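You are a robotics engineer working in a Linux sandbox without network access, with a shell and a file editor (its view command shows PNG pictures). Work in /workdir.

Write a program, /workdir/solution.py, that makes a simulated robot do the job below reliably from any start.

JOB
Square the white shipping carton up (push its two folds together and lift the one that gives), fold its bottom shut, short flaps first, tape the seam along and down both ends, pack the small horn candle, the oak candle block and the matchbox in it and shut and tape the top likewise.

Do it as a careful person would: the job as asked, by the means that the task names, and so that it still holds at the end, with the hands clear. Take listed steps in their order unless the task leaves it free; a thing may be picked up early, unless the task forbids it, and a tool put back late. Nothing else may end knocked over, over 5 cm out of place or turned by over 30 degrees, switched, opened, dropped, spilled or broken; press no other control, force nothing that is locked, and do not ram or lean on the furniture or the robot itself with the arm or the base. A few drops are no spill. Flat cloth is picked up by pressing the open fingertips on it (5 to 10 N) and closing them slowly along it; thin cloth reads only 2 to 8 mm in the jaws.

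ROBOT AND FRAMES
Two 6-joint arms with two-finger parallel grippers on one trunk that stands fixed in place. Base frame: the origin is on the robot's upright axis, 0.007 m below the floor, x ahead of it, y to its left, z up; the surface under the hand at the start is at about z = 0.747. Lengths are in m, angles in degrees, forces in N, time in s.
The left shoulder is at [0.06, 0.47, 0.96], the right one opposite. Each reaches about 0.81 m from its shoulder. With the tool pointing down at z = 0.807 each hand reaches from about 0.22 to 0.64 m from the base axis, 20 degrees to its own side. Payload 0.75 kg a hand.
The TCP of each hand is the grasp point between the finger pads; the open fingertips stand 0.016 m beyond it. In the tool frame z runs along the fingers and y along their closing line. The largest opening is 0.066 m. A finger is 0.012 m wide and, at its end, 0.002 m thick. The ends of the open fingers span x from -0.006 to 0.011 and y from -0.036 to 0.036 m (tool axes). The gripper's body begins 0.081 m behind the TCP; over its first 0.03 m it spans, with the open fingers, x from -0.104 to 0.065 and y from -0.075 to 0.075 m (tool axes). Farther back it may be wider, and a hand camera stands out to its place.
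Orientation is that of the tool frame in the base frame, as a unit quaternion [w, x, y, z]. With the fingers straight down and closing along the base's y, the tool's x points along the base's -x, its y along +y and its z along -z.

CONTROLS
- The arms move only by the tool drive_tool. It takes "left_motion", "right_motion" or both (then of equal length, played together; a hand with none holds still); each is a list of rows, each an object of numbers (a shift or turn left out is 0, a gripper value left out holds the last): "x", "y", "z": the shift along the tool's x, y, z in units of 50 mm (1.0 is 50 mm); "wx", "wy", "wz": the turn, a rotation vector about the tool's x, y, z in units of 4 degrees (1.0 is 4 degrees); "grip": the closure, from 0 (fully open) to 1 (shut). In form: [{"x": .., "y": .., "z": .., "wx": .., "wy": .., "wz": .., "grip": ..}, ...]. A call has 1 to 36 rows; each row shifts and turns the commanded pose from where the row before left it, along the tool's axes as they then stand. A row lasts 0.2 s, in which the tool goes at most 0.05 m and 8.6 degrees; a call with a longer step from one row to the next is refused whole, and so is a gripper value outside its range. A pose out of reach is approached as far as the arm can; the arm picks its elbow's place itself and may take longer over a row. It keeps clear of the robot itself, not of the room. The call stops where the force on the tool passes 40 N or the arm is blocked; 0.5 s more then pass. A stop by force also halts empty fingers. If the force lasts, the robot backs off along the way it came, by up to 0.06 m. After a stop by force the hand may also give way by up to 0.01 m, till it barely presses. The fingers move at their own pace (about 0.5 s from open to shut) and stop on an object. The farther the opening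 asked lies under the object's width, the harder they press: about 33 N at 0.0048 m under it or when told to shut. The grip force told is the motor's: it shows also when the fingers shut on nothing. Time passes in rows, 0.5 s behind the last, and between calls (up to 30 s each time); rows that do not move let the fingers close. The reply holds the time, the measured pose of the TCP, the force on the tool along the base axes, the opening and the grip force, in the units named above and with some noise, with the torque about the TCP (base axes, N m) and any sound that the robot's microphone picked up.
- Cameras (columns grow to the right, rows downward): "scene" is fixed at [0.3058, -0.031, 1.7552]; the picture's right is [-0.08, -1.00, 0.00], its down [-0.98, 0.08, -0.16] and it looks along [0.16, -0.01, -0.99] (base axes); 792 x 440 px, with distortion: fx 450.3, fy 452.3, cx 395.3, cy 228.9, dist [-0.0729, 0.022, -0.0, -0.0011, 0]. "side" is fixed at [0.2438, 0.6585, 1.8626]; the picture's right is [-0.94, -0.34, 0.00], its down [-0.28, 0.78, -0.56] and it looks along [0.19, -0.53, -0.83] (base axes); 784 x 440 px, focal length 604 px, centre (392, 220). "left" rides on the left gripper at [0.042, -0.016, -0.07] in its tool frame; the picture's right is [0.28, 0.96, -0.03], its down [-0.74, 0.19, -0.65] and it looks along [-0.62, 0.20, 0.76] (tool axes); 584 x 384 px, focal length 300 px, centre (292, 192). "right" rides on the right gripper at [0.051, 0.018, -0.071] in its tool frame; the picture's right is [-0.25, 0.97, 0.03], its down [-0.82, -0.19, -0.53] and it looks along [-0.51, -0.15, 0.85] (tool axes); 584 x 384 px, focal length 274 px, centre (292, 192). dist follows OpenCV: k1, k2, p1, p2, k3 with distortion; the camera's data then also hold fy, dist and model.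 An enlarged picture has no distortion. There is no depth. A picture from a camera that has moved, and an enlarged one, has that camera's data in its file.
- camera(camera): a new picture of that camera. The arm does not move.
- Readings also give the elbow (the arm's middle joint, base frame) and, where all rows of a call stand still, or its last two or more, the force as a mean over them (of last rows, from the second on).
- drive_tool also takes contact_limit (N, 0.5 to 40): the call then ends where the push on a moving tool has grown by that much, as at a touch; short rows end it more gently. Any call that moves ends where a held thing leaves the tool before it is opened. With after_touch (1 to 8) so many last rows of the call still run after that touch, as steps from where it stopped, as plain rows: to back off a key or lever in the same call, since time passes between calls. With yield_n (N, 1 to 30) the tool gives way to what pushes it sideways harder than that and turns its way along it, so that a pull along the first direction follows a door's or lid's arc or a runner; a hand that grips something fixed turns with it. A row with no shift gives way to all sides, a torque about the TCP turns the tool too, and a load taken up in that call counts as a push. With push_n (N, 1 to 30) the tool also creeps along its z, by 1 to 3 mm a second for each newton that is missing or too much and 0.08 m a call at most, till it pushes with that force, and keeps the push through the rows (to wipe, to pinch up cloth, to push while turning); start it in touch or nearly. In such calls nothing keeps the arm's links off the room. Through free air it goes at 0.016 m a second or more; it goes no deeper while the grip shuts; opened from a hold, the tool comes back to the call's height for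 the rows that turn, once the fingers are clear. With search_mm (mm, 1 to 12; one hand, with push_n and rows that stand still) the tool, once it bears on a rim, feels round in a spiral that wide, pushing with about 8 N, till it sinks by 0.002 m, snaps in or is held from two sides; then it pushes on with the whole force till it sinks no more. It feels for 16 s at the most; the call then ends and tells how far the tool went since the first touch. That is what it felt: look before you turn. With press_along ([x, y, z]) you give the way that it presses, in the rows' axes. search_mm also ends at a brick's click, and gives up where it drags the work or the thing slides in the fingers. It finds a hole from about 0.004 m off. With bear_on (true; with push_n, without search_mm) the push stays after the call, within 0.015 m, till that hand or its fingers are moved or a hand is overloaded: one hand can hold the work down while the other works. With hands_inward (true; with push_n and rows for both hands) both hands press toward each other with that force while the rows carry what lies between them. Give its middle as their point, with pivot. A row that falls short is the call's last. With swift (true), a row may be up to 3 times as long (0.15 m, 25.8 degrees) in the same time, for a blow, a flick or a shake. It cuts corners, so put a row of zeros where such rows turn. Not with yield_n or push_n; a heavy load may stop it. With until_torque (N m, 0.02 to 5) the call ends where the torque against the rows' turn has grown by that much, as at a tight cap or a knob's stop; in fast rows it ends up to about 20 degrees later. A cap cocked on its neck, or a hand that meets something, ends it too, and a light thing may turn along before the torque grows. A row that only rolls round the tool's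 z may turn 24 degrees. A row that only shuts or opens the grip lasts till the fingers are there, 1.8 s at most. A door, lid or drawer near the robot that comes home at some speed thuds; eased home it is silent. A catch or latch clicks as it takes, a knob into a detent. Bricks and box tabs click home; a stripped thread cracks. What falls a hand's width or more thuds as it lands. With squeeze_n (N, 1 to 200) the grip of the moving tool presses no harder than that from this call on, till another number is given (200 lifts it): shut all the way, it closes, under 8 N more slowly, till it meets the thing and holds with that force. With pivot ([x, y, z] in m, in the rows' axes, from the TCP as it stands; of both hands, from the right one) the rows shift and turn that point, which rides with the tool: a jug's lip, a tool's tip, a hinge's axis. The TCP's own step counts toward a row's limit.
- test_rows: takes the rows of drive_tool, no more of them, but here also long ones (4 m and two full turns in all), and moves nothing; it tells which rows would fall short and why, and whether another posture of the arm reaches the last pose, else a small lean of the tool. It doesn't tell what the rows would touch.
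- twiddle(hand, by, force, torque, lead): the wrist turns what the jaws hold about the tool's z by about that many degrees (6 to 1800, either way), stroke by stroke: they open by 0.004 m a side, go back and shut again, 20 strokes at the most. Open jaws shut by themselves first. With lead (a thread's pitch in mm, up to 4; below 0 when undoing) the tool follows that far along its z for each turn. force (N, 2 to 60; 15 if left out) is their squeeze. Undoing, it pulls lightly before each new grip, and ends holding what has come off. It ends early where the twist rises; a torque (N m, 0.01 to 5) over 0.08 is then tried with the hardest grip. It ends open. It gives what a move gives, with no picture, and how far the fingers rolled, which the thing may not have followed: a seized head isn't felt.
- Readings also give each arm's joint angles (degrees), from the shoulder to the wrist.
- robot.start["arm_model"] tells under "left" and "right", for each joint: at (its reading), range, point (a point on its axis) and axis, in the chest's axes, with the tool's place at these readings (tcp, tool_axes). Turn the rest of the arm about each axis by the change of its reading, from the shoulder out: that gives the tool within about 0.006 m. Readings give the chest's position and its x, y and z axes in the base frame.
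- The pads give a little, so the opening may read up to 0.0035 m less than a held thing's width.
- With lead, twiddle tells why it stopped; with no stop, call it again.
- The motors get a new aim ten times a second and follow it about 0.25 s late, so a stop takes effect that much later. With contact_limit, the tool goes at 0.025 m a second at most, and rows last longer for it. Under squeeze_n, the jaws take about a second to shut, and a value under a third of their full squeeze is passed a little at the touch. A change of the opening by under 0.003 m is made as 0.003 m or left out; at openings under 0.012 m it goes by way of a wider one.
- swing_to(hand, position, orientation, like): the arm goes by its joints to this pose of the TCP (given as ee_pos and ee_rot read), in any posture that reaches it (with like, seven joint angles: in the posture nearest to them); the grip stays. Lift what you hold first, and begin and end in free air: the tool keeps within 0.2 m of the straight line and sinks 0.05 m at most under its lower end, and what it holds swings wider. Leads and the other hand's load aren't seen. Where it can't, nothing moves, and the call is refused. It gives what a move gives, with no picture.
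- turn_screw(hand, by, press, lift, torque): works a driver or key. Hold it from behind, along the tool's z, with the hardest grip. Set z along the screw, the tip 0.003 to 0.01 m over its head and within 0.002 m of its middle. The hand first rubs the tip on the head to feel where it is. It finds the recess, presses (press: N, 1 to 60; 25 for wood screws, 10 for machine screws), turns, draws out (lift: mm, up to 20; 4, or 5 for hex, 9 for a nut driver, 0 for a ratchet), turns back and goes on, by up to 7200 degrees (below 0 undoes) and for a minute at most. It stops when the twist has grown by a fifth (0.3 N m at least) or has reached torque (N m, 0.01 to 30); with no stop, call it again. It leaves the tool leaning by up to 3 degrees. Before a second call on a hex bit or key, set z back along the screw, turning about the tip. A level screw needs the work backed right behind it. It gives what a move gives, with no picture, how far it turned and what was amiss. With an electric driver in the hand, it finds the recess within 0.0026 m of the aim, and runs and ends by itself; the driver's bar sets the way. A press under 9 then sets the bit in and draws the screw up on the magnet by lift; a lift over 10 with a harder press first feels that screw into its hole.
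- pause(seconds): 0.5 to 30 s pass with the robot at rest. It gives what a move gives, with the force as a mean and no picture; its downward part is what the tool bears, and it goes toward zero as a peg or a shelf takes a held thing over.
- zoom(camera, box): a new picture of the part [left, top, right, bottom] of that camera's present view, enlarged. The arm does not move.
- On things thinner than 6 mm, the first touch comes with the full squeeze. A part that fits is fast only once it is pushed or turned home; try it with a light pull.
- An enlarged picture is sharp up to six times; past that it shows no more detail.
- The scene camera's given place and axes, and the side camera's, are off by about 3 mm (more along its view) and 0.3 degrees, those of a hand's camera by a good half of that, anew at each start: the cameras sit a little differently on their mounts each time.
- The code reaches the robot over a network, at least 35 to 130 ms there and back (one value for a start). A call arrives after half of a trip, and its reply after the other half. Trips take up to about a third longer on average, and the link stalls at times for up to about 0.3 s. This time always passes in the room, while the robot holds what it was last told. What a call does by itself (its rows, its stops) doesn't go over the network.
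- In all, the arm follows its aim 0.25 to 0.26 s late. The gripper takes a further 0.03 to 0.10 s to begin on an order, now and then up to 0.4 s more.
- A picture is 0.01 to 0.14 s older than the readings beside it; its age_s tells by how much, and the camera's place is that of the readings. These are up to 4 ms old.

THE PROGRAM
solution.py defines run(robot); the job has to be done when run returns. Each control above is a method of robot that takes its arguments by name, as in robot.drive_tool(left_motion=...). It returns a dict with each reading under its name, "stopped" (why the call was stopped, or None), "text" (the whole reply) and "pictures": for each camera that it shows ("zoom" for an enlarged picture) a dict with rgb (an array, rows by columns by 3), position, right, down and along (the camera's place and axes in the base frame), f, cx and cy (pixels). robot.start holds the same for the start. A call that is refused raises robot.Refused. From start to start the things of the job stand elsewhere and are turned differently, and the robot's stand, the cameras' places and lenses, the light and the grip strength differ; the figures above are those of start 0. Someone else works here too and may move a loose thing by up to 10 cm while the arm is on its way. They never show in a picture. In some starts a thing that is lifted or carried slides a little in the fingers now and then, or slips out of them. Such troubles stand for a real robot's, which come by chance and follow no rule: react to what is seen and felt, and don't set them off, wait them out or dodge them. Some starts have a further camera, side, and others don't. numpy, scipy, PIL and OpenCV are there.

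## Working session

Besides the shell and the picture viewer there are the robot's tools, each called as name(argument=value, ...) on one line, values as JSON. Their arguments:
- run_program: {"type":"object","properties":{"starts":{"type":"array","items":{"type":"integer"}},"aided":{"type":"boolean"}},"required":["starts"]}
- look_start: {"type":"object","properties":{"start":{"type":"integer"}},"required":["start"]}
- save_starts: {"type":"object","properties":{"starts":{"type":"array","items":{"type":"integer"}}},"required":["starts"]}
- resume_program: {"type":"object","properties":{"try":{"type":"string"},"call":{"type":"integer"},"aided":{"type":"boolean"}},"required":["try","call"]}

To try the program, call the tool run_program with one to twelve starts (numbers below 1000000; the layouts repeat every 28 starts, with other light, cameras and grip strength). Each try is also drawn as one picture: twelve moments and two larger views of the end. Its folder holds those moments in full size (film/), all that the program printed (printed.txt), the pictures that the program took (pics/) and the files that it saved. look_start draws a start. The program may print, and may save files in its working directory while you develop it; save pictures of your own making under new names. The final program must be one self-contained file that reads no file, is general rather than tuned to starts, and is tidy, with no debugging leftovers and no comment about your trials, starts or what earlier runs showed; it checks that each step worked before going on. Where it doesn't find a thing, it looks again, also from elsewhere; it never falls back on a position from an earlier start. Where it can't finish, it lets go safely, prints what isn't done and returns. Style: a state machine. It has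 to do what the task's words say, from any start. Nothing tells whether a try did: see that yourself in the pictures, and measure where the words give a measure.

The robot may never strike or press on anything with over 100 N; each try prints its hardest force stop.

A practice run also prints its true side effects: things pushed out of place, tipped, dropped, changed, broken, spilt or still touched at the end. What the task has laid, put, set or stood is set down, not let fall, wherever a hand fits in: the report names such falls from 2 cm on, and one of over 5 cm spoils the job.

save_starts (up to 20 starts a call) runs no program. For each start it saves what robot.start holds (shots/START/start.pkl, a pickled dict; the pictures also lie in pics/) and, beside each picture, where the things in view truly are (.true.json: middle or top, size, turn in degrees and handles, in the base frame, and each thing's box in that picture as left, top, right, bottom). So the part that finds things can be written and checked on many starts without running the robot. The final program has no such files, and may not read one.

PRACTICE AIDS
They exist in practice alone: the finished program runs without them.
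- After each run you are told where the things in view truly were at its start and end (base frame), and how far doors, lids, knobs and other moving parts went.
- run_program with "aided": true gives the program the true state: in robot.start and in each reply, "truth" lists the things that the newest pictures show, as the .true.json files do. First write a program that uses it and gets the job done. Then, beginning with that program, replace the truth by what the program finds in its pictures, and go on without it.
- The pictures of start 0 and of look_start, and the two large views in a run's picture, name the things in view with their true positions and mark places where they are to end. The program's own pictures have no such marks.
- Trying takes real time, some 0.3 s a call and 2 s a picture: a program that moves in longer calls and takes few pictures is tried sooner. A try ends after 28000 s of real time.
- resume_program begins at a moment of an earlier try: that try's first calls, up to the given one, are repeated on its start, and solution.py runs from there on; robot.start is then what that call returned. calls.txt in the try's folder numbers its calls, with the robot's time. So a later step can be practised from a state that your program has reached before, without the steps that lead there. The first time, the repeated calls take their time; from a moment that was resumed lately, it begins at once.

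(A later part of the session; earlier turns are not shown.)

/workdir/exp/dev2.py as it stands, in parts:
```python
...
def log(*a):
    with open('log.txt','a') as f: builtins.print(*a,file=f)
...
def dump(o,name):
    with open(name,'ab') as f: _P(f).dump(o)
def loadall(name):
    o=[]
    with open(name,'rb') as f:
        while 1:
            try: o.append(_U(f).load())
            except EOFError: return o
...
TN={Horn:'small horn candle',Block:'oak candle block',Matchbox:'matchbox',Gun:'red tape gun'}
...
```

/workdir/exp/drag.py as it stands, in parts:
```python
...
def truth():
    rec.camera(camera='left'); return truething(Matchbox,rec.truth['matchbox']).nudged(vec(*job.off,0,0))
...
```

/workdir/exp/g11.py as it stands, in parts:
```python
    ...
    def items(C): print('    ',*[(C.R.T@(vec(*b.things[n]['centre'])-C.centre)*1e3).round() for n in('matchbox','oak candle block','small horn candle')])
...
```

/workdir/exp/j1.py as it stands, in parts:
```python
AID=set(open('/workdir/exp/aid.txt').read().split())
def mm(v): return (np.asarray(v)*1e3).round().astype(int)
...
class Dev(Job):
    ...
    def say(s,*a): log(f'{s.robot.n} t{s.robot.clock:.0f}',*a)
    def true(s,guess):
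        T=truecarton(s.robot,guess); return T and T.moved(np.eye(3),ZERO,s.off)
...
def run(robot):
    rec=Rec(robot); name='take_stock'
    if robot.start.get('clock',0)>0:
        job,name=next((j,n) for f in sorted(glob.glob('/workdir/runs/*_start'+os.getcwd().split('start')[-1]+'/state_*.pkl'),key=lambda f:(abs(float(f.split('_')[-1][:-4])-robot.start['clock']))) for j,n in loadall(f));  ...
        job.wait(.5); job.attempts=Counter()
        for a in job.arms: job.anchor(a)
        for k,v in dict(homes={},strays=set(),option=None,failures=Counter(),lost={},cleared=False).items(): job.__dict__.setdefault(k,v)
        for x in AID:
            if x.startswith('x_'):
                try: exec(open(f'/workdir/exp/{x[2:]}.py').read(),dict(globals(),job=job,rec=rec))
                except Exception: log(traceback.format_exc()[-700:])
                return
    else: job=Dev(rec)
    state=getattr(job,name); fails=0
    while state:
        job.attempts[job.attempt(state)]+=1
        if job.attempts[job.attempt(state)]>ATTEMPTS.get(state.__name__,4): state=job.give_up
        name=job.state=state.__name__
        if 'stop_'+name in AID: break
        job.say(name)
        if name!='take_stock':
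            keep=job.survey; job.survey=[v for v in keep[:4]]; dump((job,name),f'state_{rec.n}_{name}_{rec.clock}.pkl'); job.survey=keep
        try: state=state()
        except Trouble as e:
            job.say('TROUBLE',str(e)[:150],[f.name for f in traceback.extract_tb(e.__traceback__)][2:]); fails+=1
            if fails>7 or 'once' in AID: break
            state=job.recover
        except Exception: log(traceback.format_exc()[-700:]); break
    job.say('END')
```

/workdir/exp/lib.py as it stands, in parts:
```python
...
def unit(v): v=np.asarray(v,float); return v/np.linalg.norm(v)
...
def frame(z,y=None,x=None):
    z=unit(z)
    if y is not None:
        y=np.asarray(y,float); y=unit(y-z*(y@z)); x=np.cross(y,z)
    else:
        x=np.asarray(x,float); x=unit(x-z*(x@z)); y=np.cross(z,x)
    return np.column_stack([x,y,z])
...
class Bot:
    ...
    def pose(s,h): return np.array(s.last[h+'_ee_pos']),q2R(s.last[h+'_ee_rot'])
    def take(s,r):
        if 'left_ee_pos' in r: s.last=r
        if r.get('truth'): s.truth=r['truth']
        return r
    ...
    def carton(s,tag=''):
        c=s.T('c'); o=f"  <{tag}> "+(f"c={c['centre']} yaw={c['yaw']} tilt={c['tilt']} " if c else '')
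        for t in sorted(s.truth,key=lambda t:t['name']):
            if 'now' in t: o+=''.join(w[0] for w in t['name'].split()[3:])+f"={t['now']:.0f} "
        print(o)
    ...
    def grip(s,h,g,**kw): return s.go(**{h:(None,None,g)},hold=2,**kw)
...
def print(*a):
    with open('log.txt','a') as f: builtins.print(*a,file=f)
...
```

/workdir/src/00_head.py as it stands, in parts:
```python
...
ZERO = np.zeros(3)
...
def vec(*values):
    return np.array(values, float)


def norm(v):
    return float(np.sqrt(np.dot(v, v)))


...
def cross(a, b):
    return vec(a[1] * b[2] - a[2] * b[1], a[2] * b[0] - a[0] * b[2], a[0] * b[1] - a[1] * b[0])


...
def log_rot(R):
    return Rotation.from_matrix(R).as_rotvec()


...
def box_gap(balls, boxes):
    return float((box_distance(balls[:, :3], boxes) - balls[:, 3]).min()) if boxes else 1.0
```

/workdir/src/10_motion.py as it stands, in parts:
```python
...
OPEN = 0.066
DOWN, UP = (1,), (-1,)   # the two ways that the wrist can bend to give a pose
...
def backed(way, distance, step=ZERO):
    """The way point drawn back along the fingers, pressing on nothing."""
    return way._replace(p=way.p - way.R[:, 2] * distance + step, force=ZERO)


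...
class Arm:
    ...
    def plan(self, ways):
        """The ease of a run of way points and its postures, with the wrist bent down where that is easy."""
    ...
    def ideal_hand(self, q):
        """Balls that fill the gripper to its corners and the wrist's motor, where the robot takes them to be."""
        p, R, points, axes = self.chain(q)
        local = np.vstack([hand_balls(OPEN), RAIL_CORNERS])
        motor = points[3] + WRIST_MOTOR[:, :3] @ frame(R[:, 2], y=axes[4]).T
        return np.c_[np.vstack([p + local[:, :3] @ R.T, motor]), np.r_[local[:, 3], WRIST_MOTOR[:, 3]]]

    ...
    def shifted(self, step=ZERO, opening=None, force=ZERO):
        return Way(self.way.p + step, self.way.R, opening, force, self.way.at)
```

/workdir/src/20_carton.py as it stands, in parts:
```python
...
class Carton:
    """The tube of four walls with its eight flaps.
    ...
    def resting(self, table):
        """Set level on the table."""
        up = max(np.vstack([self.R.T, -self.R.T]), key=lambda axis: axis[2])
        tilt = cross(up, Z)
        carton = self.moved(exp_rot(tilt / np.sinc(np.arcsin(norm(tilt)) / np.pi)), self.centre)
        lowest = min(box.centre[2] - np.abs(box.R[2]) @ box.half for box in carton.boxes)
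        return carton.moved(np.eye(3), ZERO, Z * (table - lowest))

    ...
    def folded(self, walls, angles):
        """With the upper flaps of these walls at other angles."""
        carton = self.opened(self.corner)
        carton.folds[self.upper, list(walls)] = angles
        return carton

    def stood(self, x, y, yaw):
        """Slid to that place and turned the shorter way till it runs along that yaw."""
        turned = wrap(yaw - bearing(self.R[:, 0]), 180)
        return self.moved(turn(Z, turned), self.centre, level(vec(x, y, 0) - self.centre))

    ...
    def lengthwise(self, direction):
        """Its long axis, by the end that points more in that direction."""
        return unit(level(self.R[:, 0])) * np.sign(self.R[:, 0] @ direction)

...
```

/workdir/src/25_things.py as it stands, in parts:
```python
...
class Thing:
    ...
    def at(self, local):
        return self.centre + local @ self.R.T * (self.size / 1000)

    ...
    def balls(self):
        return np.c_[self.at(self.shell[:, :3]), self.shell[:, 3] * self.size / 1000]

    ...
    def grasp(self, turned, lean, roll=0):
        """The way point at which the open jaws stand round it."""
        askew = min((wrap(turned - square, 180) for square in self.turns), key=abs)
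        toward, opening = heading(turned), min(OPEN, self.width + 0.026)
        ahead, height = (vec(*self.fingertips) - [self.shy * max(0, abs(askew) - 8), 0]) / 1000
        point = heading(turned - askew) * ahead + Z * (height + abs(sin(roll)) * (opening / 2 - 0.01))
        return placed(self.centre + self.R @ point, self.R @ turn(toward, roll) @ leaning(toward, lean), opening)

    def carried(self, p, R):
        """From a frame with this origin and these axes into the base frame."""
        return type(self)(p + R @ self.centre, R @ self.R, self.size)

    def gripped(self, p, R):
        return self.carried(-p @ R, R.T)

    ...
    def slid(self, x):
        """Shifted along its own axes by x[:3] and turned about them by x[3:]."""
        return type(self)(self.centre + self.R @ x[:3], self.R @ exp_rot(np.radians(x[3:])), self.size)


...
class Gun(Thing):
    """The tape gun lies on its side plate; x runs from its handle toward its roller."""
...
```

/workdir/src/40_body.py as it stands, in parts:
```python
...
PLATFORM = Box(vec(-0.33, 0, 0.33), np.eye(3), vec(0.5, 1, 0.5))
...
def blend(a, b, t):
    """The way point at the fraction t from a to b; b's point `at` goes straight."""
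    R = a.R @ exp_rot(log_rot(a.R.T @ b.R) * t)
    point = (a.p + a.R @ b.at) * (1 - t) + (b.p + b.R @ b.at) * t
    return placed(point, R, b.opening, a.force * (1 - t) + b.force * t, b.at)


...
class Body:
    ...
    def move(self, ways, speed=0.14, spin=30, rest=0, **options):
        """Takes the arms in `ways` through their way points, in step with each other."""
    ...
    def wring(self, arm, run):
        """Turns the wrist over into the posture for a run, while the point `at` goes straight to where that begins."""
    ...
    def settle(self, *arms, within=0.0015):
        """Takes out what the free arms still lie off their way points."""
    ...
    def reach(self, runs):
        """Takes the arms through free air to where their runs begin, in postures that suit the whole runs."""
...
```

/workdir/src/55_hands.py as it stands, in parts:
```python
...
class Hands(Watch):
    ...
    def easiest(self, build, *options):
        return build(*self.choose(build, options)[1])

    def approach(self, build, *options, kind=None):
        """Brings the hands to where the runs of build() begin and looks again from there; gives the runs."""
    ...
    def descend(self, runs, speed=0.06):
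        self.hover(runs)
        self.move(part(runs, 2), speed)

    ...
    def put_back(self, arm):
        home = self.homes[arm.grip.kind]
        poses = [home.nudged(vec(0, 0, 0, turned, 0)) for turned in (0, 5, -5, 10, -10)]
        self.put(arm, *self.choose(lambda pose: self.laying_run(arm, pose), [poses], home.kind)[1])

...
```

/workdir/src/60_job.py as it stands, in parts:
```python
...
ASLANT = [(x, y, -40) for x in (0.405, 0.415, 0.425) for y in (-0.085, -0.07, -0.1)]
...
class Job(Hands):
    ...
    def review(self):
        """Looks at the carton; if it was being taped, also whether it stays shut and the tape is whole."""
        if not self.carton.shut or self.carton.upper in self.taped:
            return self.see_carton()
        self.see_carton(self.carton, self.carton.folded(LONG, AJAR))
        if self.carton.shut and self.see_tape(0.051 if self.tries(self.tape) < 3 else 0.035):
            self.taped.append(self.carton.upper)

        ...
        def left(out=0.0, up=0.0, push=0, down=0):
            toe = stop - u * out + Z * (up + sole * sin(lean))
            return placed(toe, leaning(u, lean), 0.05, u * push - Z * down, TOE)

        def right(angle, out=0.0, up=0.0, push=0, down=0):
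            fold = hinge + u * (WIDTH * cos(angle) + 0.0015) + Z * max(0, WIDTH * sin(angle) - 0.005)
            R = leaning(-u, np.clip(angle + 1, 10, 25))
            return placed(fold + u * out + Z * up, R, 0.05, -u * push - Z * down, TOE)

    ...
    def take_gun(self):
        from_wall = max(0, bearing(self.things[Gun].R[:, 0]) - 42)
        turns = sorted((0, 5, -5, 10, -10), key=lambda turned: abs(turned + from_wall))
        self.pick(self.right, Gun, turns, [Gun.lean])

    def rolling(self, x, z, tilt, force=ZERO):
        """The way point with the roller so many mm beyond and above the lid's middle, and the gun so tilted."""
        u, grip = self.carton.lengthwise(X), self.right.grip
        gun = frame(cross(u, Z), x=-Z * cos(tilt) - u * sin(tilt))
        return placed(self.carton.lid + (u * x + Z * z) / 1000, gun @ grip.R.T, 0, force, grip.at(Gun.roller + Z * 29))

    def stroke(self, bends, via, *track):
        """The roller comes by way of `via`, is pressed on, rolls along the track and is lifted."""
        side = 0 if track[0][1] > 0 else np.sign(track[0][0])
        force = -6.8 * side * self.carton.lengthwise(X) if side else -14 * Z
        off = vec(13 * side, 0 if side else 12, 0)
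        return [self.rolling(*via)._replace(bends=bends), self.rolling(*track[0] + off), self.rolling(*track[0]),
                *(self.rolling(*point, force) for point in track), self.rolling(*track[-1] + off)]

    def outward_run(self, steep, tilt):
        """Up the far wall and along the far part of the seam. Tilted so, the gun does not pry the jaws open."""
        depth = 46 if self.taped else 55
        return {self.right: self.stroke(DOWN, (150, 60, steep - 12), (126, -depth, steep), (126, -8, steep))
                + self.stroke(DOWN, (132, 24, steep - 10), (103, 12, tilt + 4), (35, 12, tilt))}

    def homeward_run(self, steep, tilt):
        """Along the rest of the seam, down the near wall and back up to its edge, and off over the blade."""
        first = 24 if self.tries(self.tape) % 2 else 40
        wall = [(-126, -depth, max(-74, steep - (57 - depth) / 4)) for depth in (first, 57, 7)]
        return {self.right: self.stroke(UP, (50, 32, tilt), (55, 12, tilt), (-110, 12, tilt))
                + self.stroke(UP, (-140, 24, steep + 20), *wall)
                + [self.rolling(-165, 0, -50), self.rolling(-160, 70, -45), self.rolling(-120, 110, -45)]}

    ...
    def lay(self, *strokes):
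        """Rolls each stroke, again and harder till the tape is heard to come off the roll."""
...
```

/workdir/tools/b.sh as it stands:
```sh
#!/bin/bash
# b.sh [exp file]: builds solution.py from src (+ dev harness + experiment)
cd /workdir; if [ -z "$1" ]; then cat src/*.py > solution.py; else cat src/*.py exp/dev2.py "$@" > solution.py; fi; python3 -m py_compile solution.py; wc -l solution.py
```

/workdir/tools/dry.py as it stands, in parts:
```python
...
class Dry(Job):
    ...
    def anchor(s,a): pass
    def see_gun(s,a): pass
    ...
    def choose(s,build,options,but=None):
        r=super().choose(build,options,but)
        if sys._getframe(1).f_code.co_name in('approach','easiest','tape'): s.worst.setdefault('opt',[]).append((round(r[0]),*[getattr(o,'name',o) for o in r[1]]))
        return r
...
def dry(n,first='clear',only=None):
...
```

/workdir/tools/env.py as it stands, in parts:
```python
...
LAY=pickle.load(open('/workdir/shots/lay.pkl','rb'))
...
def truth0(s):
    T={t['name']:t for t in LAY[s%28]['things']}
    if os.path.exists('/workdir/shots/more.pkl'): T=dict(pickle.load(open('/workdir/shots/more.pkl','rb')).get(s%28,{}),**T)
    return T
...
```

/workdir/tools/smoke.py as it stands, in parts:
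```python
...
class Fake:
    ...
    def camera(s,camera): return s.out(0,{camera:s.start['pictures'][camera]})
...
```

```bash
cd /workdir && tail -30 exp/dev2.py | cut -c1-260; python3 - <<'E'
exec(open('/workdir/tools/env.py').read())
for d in loadall('/workdir/runs/090_start343/guns.pkl'): print(d[4])
for d in loadall('/workdir/runs/090_start22/guns.pkl')[:1]: print(d[4])
E
cat tools/x.sh
```

```text
        def call(**kw):
            n,_,r=s.L[s.i]; assert n==name,(s.i,n,name); s.i+=1; return unpack(r)
        return call
WN=['front','right','back','left']
def truecarton(rec,guess):
    T={n:t for n,t in rec.truth.items() if t['at']>rec.moved}
    names=['c','right wall','back wall','left wall']+[f'{w} {e} flap' for e in('bottom','top') for w in WN]
    if sum(n in T for n in names)<3: return None
    folds=guess.folds.copy(); th=guess.corner
    for i,n in enumerate(names):
        if n in T and i>3: folds.flat[i-4]=T[n]['now']
        elif n in T and i: th=180-T[n]['now'] if i==2 else T[n]['now']
    mk=lambda x: Carton(guess.centre+x[:3],exp_rot(x[3:])@guess.R,th,folds)
    def res(x):
        C=mk(x); B=C.boxes; return np.concatenate([B[i].centre-T[n]['centre'] for i,n in enumerate(names) if n in T]+[C.flap((i-4)%4,(i-4)//4).hinge-T[n]['pivot'] for i,n in enumerate(names) if n in T and i>3]+[x[3:]*1e-4])
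    return mk(least_squares(res,np.zeros(6)).x)
def cs(C): return f"{(C.centre*1e3).round().astype(int)} y{bearing(C.R[:,0]):.0f} th{C.corner:.0f} {C.folds.round().astype(int).ravel()}"

def _gs(s): return dict(s.__dict__,rgb=cv2.imencode('.png',s.rgb,[16,1])[1],free=cv2.imencode('.png',s.free.astype(np.uint8))[1])
def _ss(s,d):
    s.__dict__.update(d); s.rgb=cv2.imdecode(s.rgb,1); s.free=cv2.imdecode(s.free,0).astype(np.float32)
View.__getstate__=_gs; View.__setstate__=_ss
TN={Horn:'small horn candle',Block:'oak candle block',Matchbox:'matchbox',Gun:'red tape gun'}
def truething(kind,t):
    G=vec(*t['centre']); y=t['yaw']
    if kind is Horn: k=t['size'][2]/.125; return Horn(G+(heading(y)*-.019+heading(y-90)*.020-Z*.014)*k,turn(Z,y-90),k)
    if kind is Gun: return Gun(G-heading(y)*.042+heading(y-90)*.017-Z*.029,turn(Z,y))
    return kind(G-Z*t['size'][2]/2,turn(Z,y),t['size'][1]*1e3/kind.breadth)
def tdiff(a,t,off=ZERO): return f"{((a.centre-t.centre-off)@t.R*1e3).round(1)} y{wrap(bearing(a.R[:,0])-bearing(t.R[:,0]),a.symmetry):.1f} k{a.size/t.size:.3f}"
View.screens=[]
{'name': 'red tape gun', 'centre': [0.541, -0.205, 1.125], 'size': [0.307, 0.125, 0.058], 'yaw': 137.0, 'tilt': 91, 'foot_top_z': [0.959, 1.291], 'handles': [[0.559, -0.222, 1.217]], 'at': 339}
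{'name': 'red tape gun', 'centre': [0.54, -0.204, 1.125], 'size': [0.307, 0.125, 0.058], 'yaw': 136.0, 'tilt': 91, 'foot_top_z': [0.959, 1.291], 'handles': [[0.557, -0.221, 1.217]], 'at': 400}
{'name': 'red tape gun', 'centre': [0.538, -0.202, 1.123], 'size': [0.307, 0.125, 0.058], 'yaw': 136.0, 'tilt': 91, 'foot_top_z': [0.957, 1.289], 'handles': [[0.555, -0.219, 1.215]], 'at': 504}
{'name': 'red tape gun', 'centre': [0.536, -0.202, 1.125], 'size': [0.307, 0.125, 0.058], 'yaw': 136.0, 'tilt': 91, 'foot_top_z': [0.959, 1.291], 'handles': [[0.553, -0.219, 1.217]], 'at': 560}
{'name': 'red tape gun', 'centre': [0.539, -0.197, 1.128], 'size': [0.307, 0.125, 0.058], 'yaw': 135.0, 'tilt': 91, 'foot_top_z': [0.962, 1.294], 'handles': [[0.556, -0.215, 1.22]], 'at': 327}
#!/bin/bash
# x.sh exp/fN.py [robot time of the resumed state]: build solution.py and dry-run it (prints only tight clearances; V=1 all)
cd /workdir; cat src/00_head.py src/10_motion.py src/20_carton.py exp/dev.py $1 > solution.py; cd /tmp; DRY=${2:-99999} python3 -c "
import runpy; runpy.run_path('/workdir/solution.py')['run'](None)" | tail -${N:-25} | cut -c1-200
```

```bash
cd /workdir && cat > exp/plib.py <<'E'
s=job; left,right=s.arms
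def probe(tag):
    r=s.take(s.robot.camera(camera='scene')); s.robot.camera(camera='left'); t=s.robot.truth.get(TN[Gun]); T=s.true(s.carton)
    G=right.grip.carried(*right.pose())
    def res(x):
        g=G.slid(x); return np.r_[(g.at(vec(42,17,29))-t['centre']-s.off)*2e3,(g.at(vec(-53,0,29))-t['handles'][0]-s.off)*2e3,np.degrees(np.arccos(g.R[2,2]))-t['tilt'],x[3:]*.1]
    x=least_squares(res,np.zeros(6),x_scale=[.001]*3+[1]*3).x; g=G.slid(x); u=s.carton.lengthwise(X); F=np.c_[u,cross(Z,u),Z]
    ro=g.at(Gun.roller+Z*29); C=T or s.carton
    s.say(tag,'roller',mm((ro-C.lid)@F),'thought',mm((G.at(Gun.roller+Z*29)-s.carton.lid)@F),'gun',mm(x[:3]),x[3:].round().astype(int),'w',right.width,'lid',mm((C.lid-s.carton.lid)@F),np.degrees(log_rot(C.R@s.carton.R.T)@F).round(1),'axis',np.degrees(g.R[:,2]@F)[::2].round().astype(int),'F',(np.array(r['right_ft_force'])@F).round().astype(int),'T',(np.array(r['right_ft_torque'])@F).round(2),s.heard)
def prepare():
    s.take_gun()
    outward=s.choose(s.outward_run,[(48,44,40,35,28),(0,-6,6,12)])[1]; s.say('outward',outward)
    s.reach({right:[s.rolling(70,100,25)]+s.outward_run(*outward)[right]})
    s.see_gun(right)
    s.descend(s.approach(s.pressing_run,[-0.04],[0],[OPEN],(12,22,0,30),(42,34,50)),0.04)
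    left.busy=True; s.carton=s.carton.folded(range(4),90); s.outward=outward
def mark(name):
    keep=s.survey; s.survey=keep[:4]; dump((s,'tape'),f'state_{rec.n}_{name}_{rec.clock}.pkl'); s.survey=keep; s.say('mark',name)
E
cat > exp/p1.py <<'E'
exec(open('/workdir/exp/plib.py').read())
prepare()
run=s.outward_run(*s.outward)[right]
s.move({right:run[:2]},.08); s.settle(right); mark('hover'); probe('hover')
s.move({right:run[2]},.04); probe('touch')
for f in (.5,1,1.25,1.5): s.move({right:run[3]._replace(force=run[3].force*f)},.04); probe(f'press{f}')
for t in (.25,.5,.75,1):
    w=blend(run[3],run[4],t); s.move({right:w._replace(force=w.force*1.5)},.04); probe(f'roll{t}')
s.move({right:run[5]},.04); probe('off')
E
echo "x_p1" > exp/aid.txt
```

```text
(no output)
```

resume_program(try="090_start343", call=315, aided=true)

```text
start 343: the program ran to its end; ended at 576 s after 39 calls; force stops 0; side effects: order box back bottom is still touched; order box front bottom is still touched; order gun is still touched; picture: runs/091_start343/film.png
truly, at the start (base frame, m): white shipping carton middle [0.357, -0.093, 0.741], turned -64.0 degrees; small horn candle middle [0.308, 0.14, 0.752], turned 108.0 degrees; white shipping carton inside top [0.316, -0.112, 0.817], turned -64.0 degrees; oak candle block middle [0.453, 0.166, 0.758], turned 56.0 degrees; matchbox middle [0.598, 0.111, 0.75], turned 83.0 degrees; white shipping carton left bottom flap middle [0.265, -0.098, 0.747], turned to 0.0 degrees (shut 90.0, open 0.0); white shipping carton front bottom flap middle [0.277, -0.131, 0.741], turned to 0.0 degrees (shut 90.0, open 0.0); white shipping carton left wall middle [0.341, -0.061, 0.747], turned to 2.0 degrees (shut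 90.0, open 0.0); white shipping carton back bottom flap middle [0.342, -0.266, 0.75], turned to 0.0 degrees (shut 90.0, open 0.0); white shipping carton back wall middle [0.422, -0.227, 0.75], turned to 178.0 degrees (shut 90.0, open 0.0); white shipping carton left top flap middle [0.418, -0.024, 0.747], turned to 0.0 degrees (shut 90.0, open 0.0); white shipping carton front top flap middle [0.436, -0.054, 0.741], turned to 0.0 degrees (shut 90.0, open 0.0); white shipping carton back top flap middle [0.502, -0.189, 0.75], turned to 0.0 degrees (shut 90.0, open 0.0); folded blue t-shirt middle [0.388, 0.341, 0.77], turned -91.0 degrees; folded blue t-shirt middle [0.398, 0.345, 0.749], turned -94.0 degrees; red tape gun middle [0.42, -0.44, 0.768], turned -21.0 degrees
truly, at the end (base frame, m): white shipping carton middle [0.356, -0.144, 0.865], turned -42.0 degrees; small horn candle middle [0.459, 0.577, 0.752], turned 86.0 degrees; white shipping carton inside top [0.407, -0.086, 0.91], turned -42.0 degrees; oak candle block middle [0.5, 0.68, 0.758], turned 0.0 degrees; matchbox middle [0.625, 0.573, 0.75], turned 178.0 degrees; white shipping carton left bottom flap middle [0.354, -0.041, 0.912], turned to 90.2 degrees (shut 90.0, open 0.0); white shipping carton front bottom flap middle [0.382, -0.115, 0.916], turned to 90.3 degrees (shut 90.0, open 0.0); red tape gun middle [0.621, -0.272, 0.92], turned 139.0 degrees; white shipping carton back bottom flap middle [0.438, -0.062, 0.916], turned to 90.3 degrees (shut 90.0, open 0.0); white shipping carton left wall middle [0.326, -0.014, 0.865], turned to 87.4 degrees (shut 90.0, open 0.0); white shipping carton back wall middle [0.463, -0.033, 0.865], turned to 92.6 degrees (shut 90.0, open 0.0); white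 shipping carton right bottom flap middle [0.466, -0.136, 0.912], turned to 90.0 degrees (shut 90.0, open 0.0); white shipping carton left top flap middle [0.326, -0.014, 0.78], turned to -0.7 degrees (shut 90.0, open 0.0); white shipping carton right wall middle [0.494, -0.163, 0.865], turned to 87.4 degrees (shut 90.0, open 0.0); white shipping carton front top flap middle [0.357, -0.143, 0.776], turned to 1.6 degrees (shut 90.0, open 0.0); white shipping carton back top flap middle [0.463, -0.033, 0.776], turned to -0.1 degrees (shut 90.0, open 0.0)
truly, parts that move: white shipping carton left bottom flap turns from 90 (shut) to 0 (open) degrees: 0 at the start, -0.3 to 148.6 on the way, 90.2 at the end; white shipping carton front bottom flap turns from 90 (shut) to 0 (open) degrees: 0 at the start, -0.2 to 90.3 on the way, 90.3 at the end; white shipping carton left wall turns from 90 (shut) to 0 (open) degrees: 2 at the start, 2 to 135 on the way, 87.4 at the end; white shipping carton back bottom flap turns from 90 (shut) to 0 (open) degrees: 0 at the start, -7.5 to 90.3 on the way, 90.3 at the end; white shipping carton back wall turns from 90 (shut) to 0 (open) degrees: 178 at the start, 45 to 178 on the way, 92.6 at the end; white shipping carton left top flap turns from 90 (shut) to 0 (open) degrees: 0 at the start, -0.8 to 0 on the way, -0.7 at the end; white shipping carton front top flap turns from 90 (shut) to 0 (open) degrees: 0 at the start, 0 to 2.3 on the way, 1.6 at the end; white shipping carton back top flap turns from 90 (shut) to 0 (open) degrees: 0 at the start, -0.1 to 1 on the way, -0.1 at the end
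```

```bash
cd /workdir; cat runs/091*/log.txt | cut -c1-250
```

```text
19 t549 outward (48, 0)
27 t563  gun seen [1 0 4] roller [ 1 -2  0] [[-2, 1, -1], [0, 0, -2]]
37 t576 mark hover
Traceback (most recent call last):
  File "solution.py", line 2750, in run
    try: exec(open(f'/workdir/exp/{x[2:]}.py').read(),dict(globals(),job=job,rec=rec))
         ~~~~^^^^^^^^^^^^^^^^^^^^^^^^^^^^^^^^^^^^^^^^^^^^^^^^^^^^^^^^^^^^^^^^^^^^^^^^^
  File "<string>", line 4, in <module>
  File "<string>", line 9, in probe
KeyError: 'right_ft_force'
```

```bash
cd /workdir && tail -4 runs/091_start343/calls.txt; sed -i "s/r=s.take(s.robot.camera(camera='scene'));/r=s.take(s.robot.pause(seconds=.5)); s.robot.camera(camera='scene');/" exp/plib.py; cat > exp/p1.py <<'E'
exec(open('/workdir/exp/plib.py').read())
run=s.outward_run(*s.outward)[right]
s.move({right:run[1]},.08); s.settle(right); probe('hover')
s.move({right:run[2]},.04); probe('touch')
for f in (.5,1,1.25,1.5): s.move({right:run[3]._replace(force=run[3].force*f)},.04); probe(f'press{f}')
for t in (.25,.5,.75,1):
    w=blend(run[3],run[4],t); s.move({right:w._replace(force=w.force*1.5)},.04); probe(f'roll{t}')
s.move({right:run[5]},.04); probe('off')
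E
python3 - <<'E'
p='/workdir/exp/j1.py'; s=open(p).read()
s=s.replace("        for a in job.arms: job.anchor(a)\n","        for a in job.arms:\n            if 'keep' not in AID: job.anchor(a)\n")
open(p,'w').write(s)
E
echo "x_p1 keep" > exp/aid.txt; bash tools/b.sh exp/j1.py exp/k2.py
```

```text
351 571.6 s drive_tool
352 575.8 s drive_tool
353 576.1 s camera
354 576.2 s camera
2794 solution.py
```

resume_program(try="091_start343", call=352, aided=true)

```text
start 343: the program ran to its end; ended at 602 s after 45 calls; force stops 0; side effects: order box back bottom is still touched; order box front bottom is still touched; order gun is still touched; picture: runs/092_start343/film.png
truly, at the start (base frame, m): white shipping carton middle [0.357, -0.093, 0.741], turned -64.0 degrees; small horn candle middle [0.308, 0.14, 0.752], turned 108.0 degrees; white shipping carton inside top [0.316, -0.112, 0.817], turned -64.0 degrees; oak candle block middle [0.453, 0.166, 0.758], turned 56.0 degrees; matchbox middle [0.598, 0.111, 0.75], turned 83.0 degrees; white shipping carton left bottom flap middle [0.265, -0.098, 0.747], turned to 0.0 degrees (shut 90.0, open 0.0); white shipping carton front bottom flap middle [0.277, -0.131, 0.741], turned to 0.0 degrees (shut 90.0, open 0.0); white shipping carton left wall middle [0.341, -0.061, 0.747], turned to 2.0 degrees (shut 90.0, open 0.0); white shipping carton back bottom flap middle [0.342, -0.266, 0.75], turned to 0.0 degrees (shut 90.0, open 0.0); white shipping carton back wall middle [0.422, -0.227, 0.75], turned to 178.0 degrees (shut 90.0, open 0.0); white shipping carton left top flap middle [0.418, -0.024, 0.747], turned to 0.0 degrees (shut 90.0, open 0.0); white shipping carton front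 top flap middle [0.436, -0.054, 0.741], turned to 0.0 degrees (shut 90.0, open 0.0); white shipping carton back top flap middle [0.502, -0.189, 0.75], turned to 0.0 degrees (shut 90.0, open 0.0); folded blue t-shirt middle [0.388, 0.341, 0.77], turned -91.0 degrees; folded blue t-shirt middle [0.398, 0.345, 0.749], turned -94.0 degrees; red tape gun middle [0.42, -0.44, 0.768], turned -21.0 degrees
truly, at the end (base frame, m): white shipping carton middle [0.356, -0.144, 0.865], turned -42.0 degrees; white shipping carton inside top [0.407, -0.087, 0.91], turned -42.0 degrees; white shipping carton left bottom flap middle [0.354, -0.041, 0.912], turned to 90.2 degrees (shut 90.0, open 0.0); white shipping carton front bottom flap middle [0.382, -0.115, 0.916], turned to 90.3 degrees (shut 90.0, open 0.0); white shipping carton back bottom flap middle [0.438, -0.062, 0.916], turned to 90.3 degrees (shut 90.0, open 0.0); red tape gun middle [0.621, -0.273, 0.964], turned 139.0 degrees; white shipping carton left wall middle [0.326, -0.014, 0.865], turned to 87.4 degrees (shut 90.0, open 0.0); white shipping carton back wall middle [0.463, -0.033, 0.865], turned to 92.6 degrees (shut 90.0, open 0.0); white shipping carton right bottom flap middle [0.466, -0.136, 0.912], turned to 90.0 degrees (shut 90.0, open 0.0); white shipping carton left top flap middle [0.326, -0.014, 0.78], turned to -0.7 degrees (shut 90.0, open 0.0); white shipping carton right wall middle [0.494, -0.163, 0.865], turned to 87.4 degrees (shut 90.0, open 0.0); white shipping carton back top flap middle [0.463, -0.033, 0.776], turned to -0.2 degrees (shut 90.0, open 0.0); white shipping carton right top flap middle [0.493, -0.163, 0.78], turned to 0.1 degrees (shut 90.0, open 0.0); carton leaflet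 middle [0.795, -0.06, 0.871], turned -81.0 degrees; folded blue t-shirt middle [0.388, 0.341, 0.77], turned -91.0 degrees; folded blue t-shirt middle [0.398, 0.345, 0.749], turned -94.0 degrees
truly, parts that move: white shipping carton left bottom flap turns from 90 (shut) to 0 (open) degrees: 0 at the start, 0 to 90.2 on the way, 90.2 at the end; white shipping carton front bottom flap turns from 90 (shut) to 0 (open) degrees: 0 at the start, 0 to 90.3 on the way, 90.3 at the end; white shipping carton left wall turns from 90 (shut) to 0 (open) degrees: 2 at the start, 2 to 87.4 on the way, 87.4 at the end; white shipping carton back bottom flap turns from 90 (shut) to 0 (open) degrees: 0 at the start, 0 to 90.3 on the way, 90.3 at the end; white shipping carton back wall turns from 90 (shut) to 0 (open) degrees: 178 at the start, 92.6 to 178 on the way, 92.6 at the end; white shipping carton left top flap turns from 90 (shut) to 0 (open) degrees: 0 at the start, -0.7 to 0 on the way, -0.7 at the end; white shipping carton front top flap turns from 90 (shut) to 0 (open) degrees: 0 at the start, 0 to 1.6 on the way, 1.6 at the end; white shipping carton back top flap turns from 90 (shut) to 0 (open) degrees: 0 at the start, -0.2 to 1 on the way, -0.2 at the end
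```

```bash
cd /workdir; cat runs/092*/log.txt | sed -E 's/ +/ /g; s/\[ /[/g' | cut -c1-250
```

```text
5 t579 hover roller [141 3 -57] thought [140 0 -55] gun [0 -1 -2] [0 0 1] w 0.0219 lid [0 -1 0] [-0.3 0.1 0.1] axis [0 0] F [1 1 0] T [-0.16 -0.22 -0.08] 
9 t581 touch roller [127 2 -57] thought [125 1 -54] gun [-1 -1 -2] [-1 -1 1] w 0.0219 lid [0 -1 0] [-0.3 0.1 0. ] axis [1 0] F [15 13 -8] T [-0.14 -0.1 0.11] 
13 t583 press0.5 roller [126 2 -57] thought [124 1 -53] gun [0 -1 -2] [0 -1 1] w 0.0219 lid [0 -1 0] [-0.3 0.1 0. ] axis [1 0] F [14 10 -8] T [-0.12 -0.55 0.05] 
17 t586 press1 roller [127 5 -61] thought [121 2 -51] gun [0 0 -2] [0 0 3] w 0.0222 lid [0 -1 0] [-0.3 0.1 0. ] axis [0 0] F [10 5 -7] T [-0.12 -0.75 -0.12] 
21 t588 press1.25 roller [127 -4 -69] thought [114 3 -51] gun [2 -2 -2] [-2 -3 7] w 0.0232 lid [0 -1 0] [-0.3 0.1 0. ] axis [5 0] F [18 10 -7] T [-0.09 -0.52 0.2 ] 
25 t590 press1.5 roller [128 -8 -78] thought [108 5 -51] gun [3 -2 -2] [-4 -5 10] w 0.0239 lid [0 -1 0] [-0.3 0.1 0. ] axis [8 0] F [11 6 -8] T [0.02 -0.9 -0.08] 
29 t592 roll0.25 roller [128 -11 -71] thought [103 4 -40] gun [3 -2 -3] [-5 -6 12] w 0.0247 lid [0 -1 0] [-0.3 0. 0.1] axis [9 1] F [6 1 -11] T [0.24 -0.75 -0.12] 
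33 t594 roll0.5 roller [129 -18 -60] thought [102 3 -28] gun [4 -3 -3] [-7 -7 12] w 0.0249 lid [0 -1 0] [-0.3 0. 0.1] axis [12 1] F [5 2 -11] T [0.24 -0.69 -0.08] 
37 t597 roll0.75 roller [128 -18 -47] thought [102 3 -16] gun [4 -3 -2] [-7 -8 12] w 0.0249 lid [0 -1 0] [-0.3 0. 0.1] axis [12 1] F [5 0 -11] T [0.22 -0.64 -0.06] 
41 t599 roll1 roller [127 -17 -34] thought [101 3 -4] gun [4 -2 -3] [-5 -7 12] w 0.0249 lid [0 -1 0] [-0.3 0. 0.1] axis [11 2] F [5 1 -11] T [0.29 -0.68 -0.05] 
45 t602 off roller [144 2 -17] thought [141 0 -8] gun [3 0 -2] [0 0 3] w 0.022 lid [0 -1 0] [-0.3 0.1 0. ] axis [0 0] F [-7 -7 -4] T [0.15 -0.09 0.09] 
```

```bash
cd /workdir && cat > tools/tilt.py <<'E'
exec(open('/workdir/tools/dry.py').read().split('LIM=')[0])
def setup(n):
    j=Dry(n); g=j.things[Gun]; w=g.grasp(0,Gun.lean); j.right.grip=g.gripped(w.p,w.R); j.right.width=.022; j.things={}; j.ground.heaps=j.ground.heaps[:0]; return j
def carton(j,low,st):
    f=np.array([[90]*4,[90 if low else 0]*4],float)
    return Carton(ZERO,frame(-Z if low else Z,x=-Y),88,f).resting(j.table).stood(*st)
def why(j,w):
    arm=j.right; e,p=arm.plan([w])
    if not p: return (-99,)*5
    B=arm.balls(p[0],.022); q=p[0]
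    return round(e),round(np.degrees(q[2])),round(1e3*box_gap(np.vstack([B[7:],arm.ideal_hand(q)]),[PLATFORM])),round(1e3*((B[:,2]-B[:,3]).min()-j.table)),round(1e3*(B[:,0]+B[:,3]).max()),round(1e3*(B[7:,1]-B[7:,3]).min())
if __name__=='__main__':
  print('tables',sorted(round(LAY[n]['flat'][0][2],3) for n in range(28)))
  j=setup(7); print(j.table)
  for low in (0,1):
    j.carton=carton(j,low,ASLANT[0]); print('lid',j.carton.lid,j.carton.upper)
    for t in (48,54,60,66,72): print(' far',t,why(j,j.rolling(126,-46 if low else -55,t)._replace(bends=DOWN)))
    for t in (-56,-62,-68,-74,-80,-86,-92): print(' near',t,[why(j,j.rolling(-126,-d,t)._replace(bends=UP))[:4] for d in (57,40,7)])
E
python3 tools/tilt.py; python3 - <<'E'
exec(open('/workdir/tools/env.py').read())
import itertools
L=[t for n in range(28) for k,t in truth0(n).items() if 'leaflet' in k]
print(len(L),L[0]); print(sorted((round(t['centre'][0],2),round(t['centre'][1],2),t['yaw']) for t in L))
G=[t for n in range(28) for k,t in truth0(n).items() if 'gun' in k]; print(sorted((round(t['centre'][1],2),round(t['centre'][0],2),int(t['yaw'])) for t in G))
E
```

```text
tables [np.float64(0.73), np.float64(0.731), np.float64(0.733), np.float64(0.733), np.float64(0.734), np.float64(0.735), np.float64(0.735), np.float64(0.735), np.float64(0.736), np.float64(0.737), np.float64(0.738), np.float64(0.738), np.float64(0.739), np.float64(0.739), np.float64(0.739), np.float64(0.739), np.float64(0.742), np.float64(0.743), np.float64(0.744), np.float64(0.745), np.float64(0.745), np.float64(0.745), np.float64(0.745), np.float64(0.746), np.float64(0.747), np.float64(0.747), np.float64(0.748), np.float64(0.749)]
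0.7387333333333334
lid [ 0.405  -0.085   0.9177] 0
 far 48 (21, 66, 297, 94, 695, -498)
 far 54 (16, 62, 284, 82, 707, -503)
 far 60 (11, 58, 270, 69, 717, -507)
 far 66 (6, 54, 255, 58, 724, -511)
 far 72 (1, 50, 241, 44, 730, -517)
 near -56 [(27, 77, 100, 109), (27, 76, 110, 126), (25, 73, 127, 159)]
 near -62 [(24, 74, 89, 108), (23, 73, 105, 125), (22, 71, 125, 158)]
 near -68 [(20, 71, 68, 106), (20, 70, 85, 123), (19, 68, 118, 156)]
 near -74 [(15, 68, 46, 104), (17, 68, 63, 121), (17, 66, 96, 154)]
 near -80 [(10, 65, 24, 101), (12, 65, 41, 118), (14, 64, 74, 151)]
 near -86 [(5, 62, 2, 94), (7, 62, 19, 111), (11, 62, 52, 144)]
 near -92 [(1, 59, -21, 70), (3, 60, -4, 87), (7, 61, 29, 120)]
lid [ 0.405  -0.085   0.8437] 1
 far 48 (15, 68, 282, 29, 695, -497)
 far 54 (10, 63, 266, 17, 707, -502)
 far 60 (4, 57, 250, 4, 717, -507)
 far 66 (-2, 51, 233, -7, 724, -511)
 far 72 (-99, -99, -99, -99, -99)
 near -56 [(22, 81, 36, 35), (24, 80, 53, 52), (27, 79, 85, 85)]
 near -62 [(17, 76, 15, 34), (19, 76, 32, 51), (22, 75, 65, 84)]
 near -68 [(12, 72, -6, 32), (14, 72, 11, 49), (17, 72, 44, 82)]
 near -74 [(7, 67, -28, 30), (9, 67, -11, 47), (12, 68, 22, 80)]
 near -80 [(1, 62, -50, 27), (3, 63, -33, 44), (7, 64, 0, 77)]
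 near -86 [(-99, -99, -99, -99), (-2, 58, -55, 37), (2, 61, -22, 70)]
 near -92 [(-99, -99, -99, -99), (-99, -99, -99, -99), (-3, 57, -45, 46)]
3 {'name': 'carton leaflet', 'centre': [0.741, -0.157, 0.866], 'size': [0.42, 0.193, 0.265], 'yaw': -90.0, 'tilt': 0, 'foot_top_z': [0.733, 0.999]}
[(0.74, -0.16, -90.0), (0.78, -0.19, -92.0), (0.82, -0.17, -87.0)]
[(-0.6, 0.37, 32), (-0.58, 0.42, -36), (-0.56, 0.42, -23), (-0.55, 0.41, 55), (-0.54, 0.47, 59), (-0.54, 0.49, 44), (-0.52, 0.41, 44), (-0.51, 0.56, -22), (-0.51, 0.57, 46), (-0.5, 0.5, 17), (-0.49, 0.51, 11), (-0.46, 0.43, 49), (-0.46, 0.47, -6), (-0.45, 0.43, -27), (-0.44, 0.42, -21), (-0.43, 0.37, -37), (-0.42, 0.48, -16), (-0.42, 0.52, 7), (-0.41, 0.47, -7), (-0.41, 0.47, 24), (-0.4, 0.47, 52), (-0.3, 0.51, -8)]
```

```bash
cd /workdir && cat >> exp/plib.py <<'E'
def trial(st,fs,tag):
    s.move({right:st[:2]},.08); s.settle(right); probe(tag+' hover')
    for f in fs:
        W=[w._replace(force=unit(w.force)*f if norm(w.force) else ZERO) for w in st]
        s.move({right:W[1:-2]+[blend(W[-3],W[-2],.6)]},.04); h=s.heard; probe(f'{tag} {f}')
        s.move({right:W[-2:]},.04); h+=s.heard
        if s.heard: s.say('   then',s.heard)
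        if 'rip' in h: break
def regrip():
    steps = ZERO, Z * 0.025, Z * 0.04 - s.carton.lengthwise(X) * 0.03
    s.move({left: [left.shifted(step) for step in steps]}, 0.05)
    runs = s.easiest(s.pressing_run, [-0.02], [0.056], [0.03], (90, 78, 66, 55), (55, 65))
    s.reach(runs); s.move(runs, 0.06)
def wrapup(run):
    s.move({right: run[-3:]}, 0.08)
    s.move({left: [left.shifted(), backed(left.way, 0.05, Z * 0.04)]})
    left.busy = False
    s.put_back(right)
    s.review()
E
cat > exp/p1.py <<'E'
exec(open('/workdir/exp/plib.py').read())
run=s.outward_run(62,0)[right]
s.move({right:run[1]},.08); run[0]=run[1]
trial(run[:6],(4,5,6,7,8,9,10,11),'far')
trial(run[6:],(4,6,8,10,12,14),'top')
regrip()
run=s.homeward_run(-74,-14)[right]
s.wring(right,run)
trial(run[:6],(10,14,18),'top2')
mark('near')
st=s.stroke(UP,(-140,24,-60),(-126,-24,-82),(-126,-57,-82),(-126,-7,-82))
trial(st,(4,5,6,7,8,9,10,11),'near')
wrapup(run)
E
```

```text
(no output)
```

resume_program(try="091_start343", call=352, aided=true)

```text
start 343: the program ran to its end; ended at 679 s after 71 calls; force stops 0; side effects: none; picture: runs/093_start343/film.png
truly, at the start (base frame, m): white shipping carton middle [0.357, -0.093, 0.741], turned -64.0 degrees; small horn candle middle [0.308, 0.14, 0.752], turned 108.0 degrees; white shipping carton inside top [0.316, -0.112, 0.817], turned -64.0 degrees; oak candle block middle [0.453, 0.166, 0.758], turned 56.0 degrees; matchbox middle [0.598, 0.111, 0.75], turned 83.0 degrees; white shipping carton left bottom flap middle [0.265, -0.098, 0.747], turned to 0.0 degrees (shut 90.0, open 0.0); white shipping carton front bottom flap middle [0.277, -0.131, 0.741], turned to 0.0 degrees (shut 90.0, open 0.0); white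 shipping carton left wall middle [0.341, -0.061, 0.747], turned to 2.0 degrees (shut 90.0, open 0.0); white shipping carton back bottom flap middle [0.342, -0.266, 0.75], turned to 0.0 degrees (shut 90.0, open 0.0); white shipping carton back wall middle [0.422, -0.227, 0.75], turned to 178.0 degrees (shut 90.0, open 0.0); white shipping carton left top flap middle [0.418, -0.024, 0.747], turned to 0.0 degrees (shut 90.0, open 0.0); white shipping carton front top flap middle [0.436, -0.054, 0.741], turned to 0.0 degrees (shut 90.0, open 0.0); white shipping carton back top flap middle [0.502, -0.189, 0.75], turned to 0.0 degrees (shut 90.0, open 0.0); folded blue t-shirt middle [0.388, 0.341, 0.77], turned -91.0 degrees; folded blue t-shirt middle [0.398, 0.345, 0.749], turned -94.0 degrees; red tape gun middle [0.42, -0.44, 0.768], turned -21.0 degrees
truly, at the end (base frame, m): white shipping carton middle [0.357, -0.144, 0.865], turned -41.0 degrees; small horn candle middle [0.459, 0.577, 0.752], turned 86.0 degrees; white shipping carton inside top [0.408, -0.087, 0.91], turned -41.0 degrees; oak candle block middle [0.5, 0.68, 0.758], turned 0.0 degrees; matchbox middle [0.625, 0.573, 0.75], turned 178.0 degrees; white shipping carton right bottom flap middle [0.467, -0.137, 0.912], turned to 90.0 degrees (shut 90.0, open 0.0); white shipping carton right wall middle [0.495, -0.163, 0.865], turned to 87.4 degrees (shut 90.0, open 0.0); white shipping carton front bottom flap middle [0.383, -0.116, 0.916], turned to 90.3 degrees (shut 90.0, open 0.0); white shipping carton back bottom flap middle [0.439, -0.062, 0.916], turned to 90.3 degrees (shut 90.0, open 0.0); white shipping carton left bottom flap middle [0.354, -0.041, 0.912], turned to 90.2 degrees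 (shut 90.0, open 0.0); white shipping carton right top flap middle [0.494, -0.163, 0.78], turned to 0.1 degrees (shut 90.0, open 0.0); white shipping carton back wall middle [0.464, -0.034, 0.865], turned to 92.6 degrees (shut 90.0, open 0.0); white shipping carton left wall middle [0.327, -0.015, 0.865], turned to 87.4 degrees (shut 90.0, open 0.0); white shipping carton front top flap middle [0.358, -0.144, 0.776], turned to 1.3 degrees (shut 90.0, open 0.0); white shipping carton back top flap middle [0.464, -0.034, 0.776], turned to 0.1 degrees (shut 90.0, open 0.0); red tape gun middle [0.427, -0.441, 0.768], turned -21.0 degrees
truly, parts that move: white shipping carton left bottom flap turns from 90 (shut) to 0 (open) degrees: 0 at the start, 0 to 90.2 on the way, 90.2 at the end; white shipping carton front bottom flap turns from 90 (shut) to 0 (open) degrees: 0 at the start, 0 to 90.3 on the way, 90.3 at the end; white shipping carton left wall turns from 90 (shut) to 0 (open) degrees: 2 at the start, 2 to 87.4 on the way, 87.4 at the end; white shipping carton back bottom flap turns from 90 (shut) to 0 (open) degrees: 0 at the start, 0 to 90.3 on the way, 90.3 at the end; white shipping carton back wall turns from 90 (shut) to 0 (open) degrees: 178 at the start, 92.6 to 178 on the way, 92.6 at the end; white shipping carton left top flap turns from 90 (shut) to 0 (open) degrees: 0 at the start, -0.7 to 0 on the way, -0.7 at the end; white shipping carton front top flap turns from 90 (shut) to 0 (open) degrees: 0 at the start, 0 to 1.3 on the way, 1.3 at the end; white shipping carton back top flap turns from 90 (shut) to 0 (open) degrees: 0 at the start, -0.2 to 0.1 on the way, 0.1 at the end
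```

```bash
cd /workdir; cat runs/093*/log.txt | sed -E 's/ +/ /g; s/\[ /[/g' | cut -c1-250
```

```text
6 t580 far hover roller [140 0 -58] thought [138 -1 -55] gun [0 0 -2] [0 -1 1] w 0.0219 lid [0 -1 0] [-0.3 0.1 0. ] axis [1 0] F [-17 -12 -1] T [0. -0.41 -0.05] 
10 t584 far 4 roller [126 4 -34] thought [124 2 -27] gun [0 0 -2] [0 0 2] w 0.022 lid [0 -1 0] [-0.3 0.1 0. ] axis [1 0] F [4 0 -11] T [0.18 -0.46 -0.18] 
 ! 12 heard: rip
15 t590 far 5 roller [127 1 -36] thought [123 1 -26] gun [0 -1 -2] [-1 -1 4] w 0.0222 lid [0 -1 0] [-0.3 0. 0. ] axis [2 0] F [4 1 -11] T [0.16 -0.55 -0.18] rip
 ! 16 heard: rip
16 t592 then rip
21 t598 top hover roller [111 2 22] thought [104 0 24] gun [0 -2 -1] [-2 0 2] w 0.022 lid [0 -1 0] [-0.3 0. 0. ] axis [1 0] F [7 14 0] T [-0.13 0.14 0.18] 
 ! 22 heard: rip
25 t602 top 4 roller [70 2 11] thought [65 1 12] gun [0 -2 -1] [-3 0 2] w 0.022 lid [0 -1 0] [-0.3 0.1 0. ] axis [3 0] F [3 11 2] T [-0.05 0.17 0.03] rip
 ! 26 heard: rip
26 t604 then rip
38 t623 top2 hover roller [60 4 26] thought [55 1 26] gun [0 -2 -2] [-2 0 2] w 0.022 lid [0 -1 0] [-0.3 0.1 0.2] axis [1 0] F [-2 -7 -9] T [0.12 0.16 -0.06] 
 ! 39 heard: rip, rip, rip
42 t629 top2 10 roller [-34 3 11] thought [-39 -2 10] gun [0 -1 -2] [1 0 2] w 0.022 lid [0 -1 0] [-0.3 0. 0.2] axis [-1 0] F [4 -9 -1] T [0.04 -0.14 0.11] rip, rip, rip
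 ! 43 heard: rip, rip
43 t632 then rip, rip
43 t632 mark near
47 t638 near hover roller [-138 3 -18] thought [-138 1 -22] gun [-1 -2 -2] [1 -1 2] w 0.022 lid [0 -1 0] [-0.3 0.1 0.2] axis [-1 -1] F [8 -7 -1] T [-0.1 0.41 -0.08] 
 ! 48 heard: rip, rip
51 t642 near 4 roller [-125 3 -22] thought [-124 2 -26] gun [-1 -1 -3] [2 -1 2] w 0.022 lid [1 -1 0] [-0.4 0.1 0.2] axis [-2 -2] F [-19 13 -10] T [0.3 0.59 -0.15] rip, rip
 ! 52 heard: rip
52 t644 then rip
 ! 53 heard: snap
68 t674 see [410 -87 865] y-41 th87 [90 90 90 90 1 0 0 -1] 0.64/219 d[0 0 0] r[0 0 0] c0 f[0 0 0 0]
71 t678 TAPED
```

```bash
cd /workdir && cat > exp/p1.py <<'E'
exec(open('/workdir/exp/plib.py').read())
run=s.outward_run(62,0)[right]
s.move({right:run[1]},.08); run[0]=run[1]
s.lay(run[:6])
def passes(st,fs,tag):
    s.move({right:st[:2]},.08); s.settle(right)
    for f in fs:
        W=[w._replace(force=unit(w.force)*f if norm(w.force) else ZERO) for w in st]
        s.move({right:W[1:4]},.04); probe(f'{tag} {f} a')
        s.move({right:W[4:-1]},.04); probe(f'{tag} {f} b')
        s.move({right:W[-1:]},.04)
passes(run[6:],(14,),'top')
regrip()
run=s.homeward_run(-74,-14)[right]
s.wring(right,run); mark('mid')
passes(run[:6],(14,10,18,10),'top2')
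probe('free')
E
cat > tools/pl.sh <<'E'
cat /workdir/runs/$1*/log.txt | sed -E 's/ +/ /g; s/\[ /[/g; s/lid \[[^]]*\] \[[^]]*\] //; s/^[0-9]+ t[0-9]+ //' | grep -v '^ !' | cut -c1-200
E
```

```text
(no output)
```

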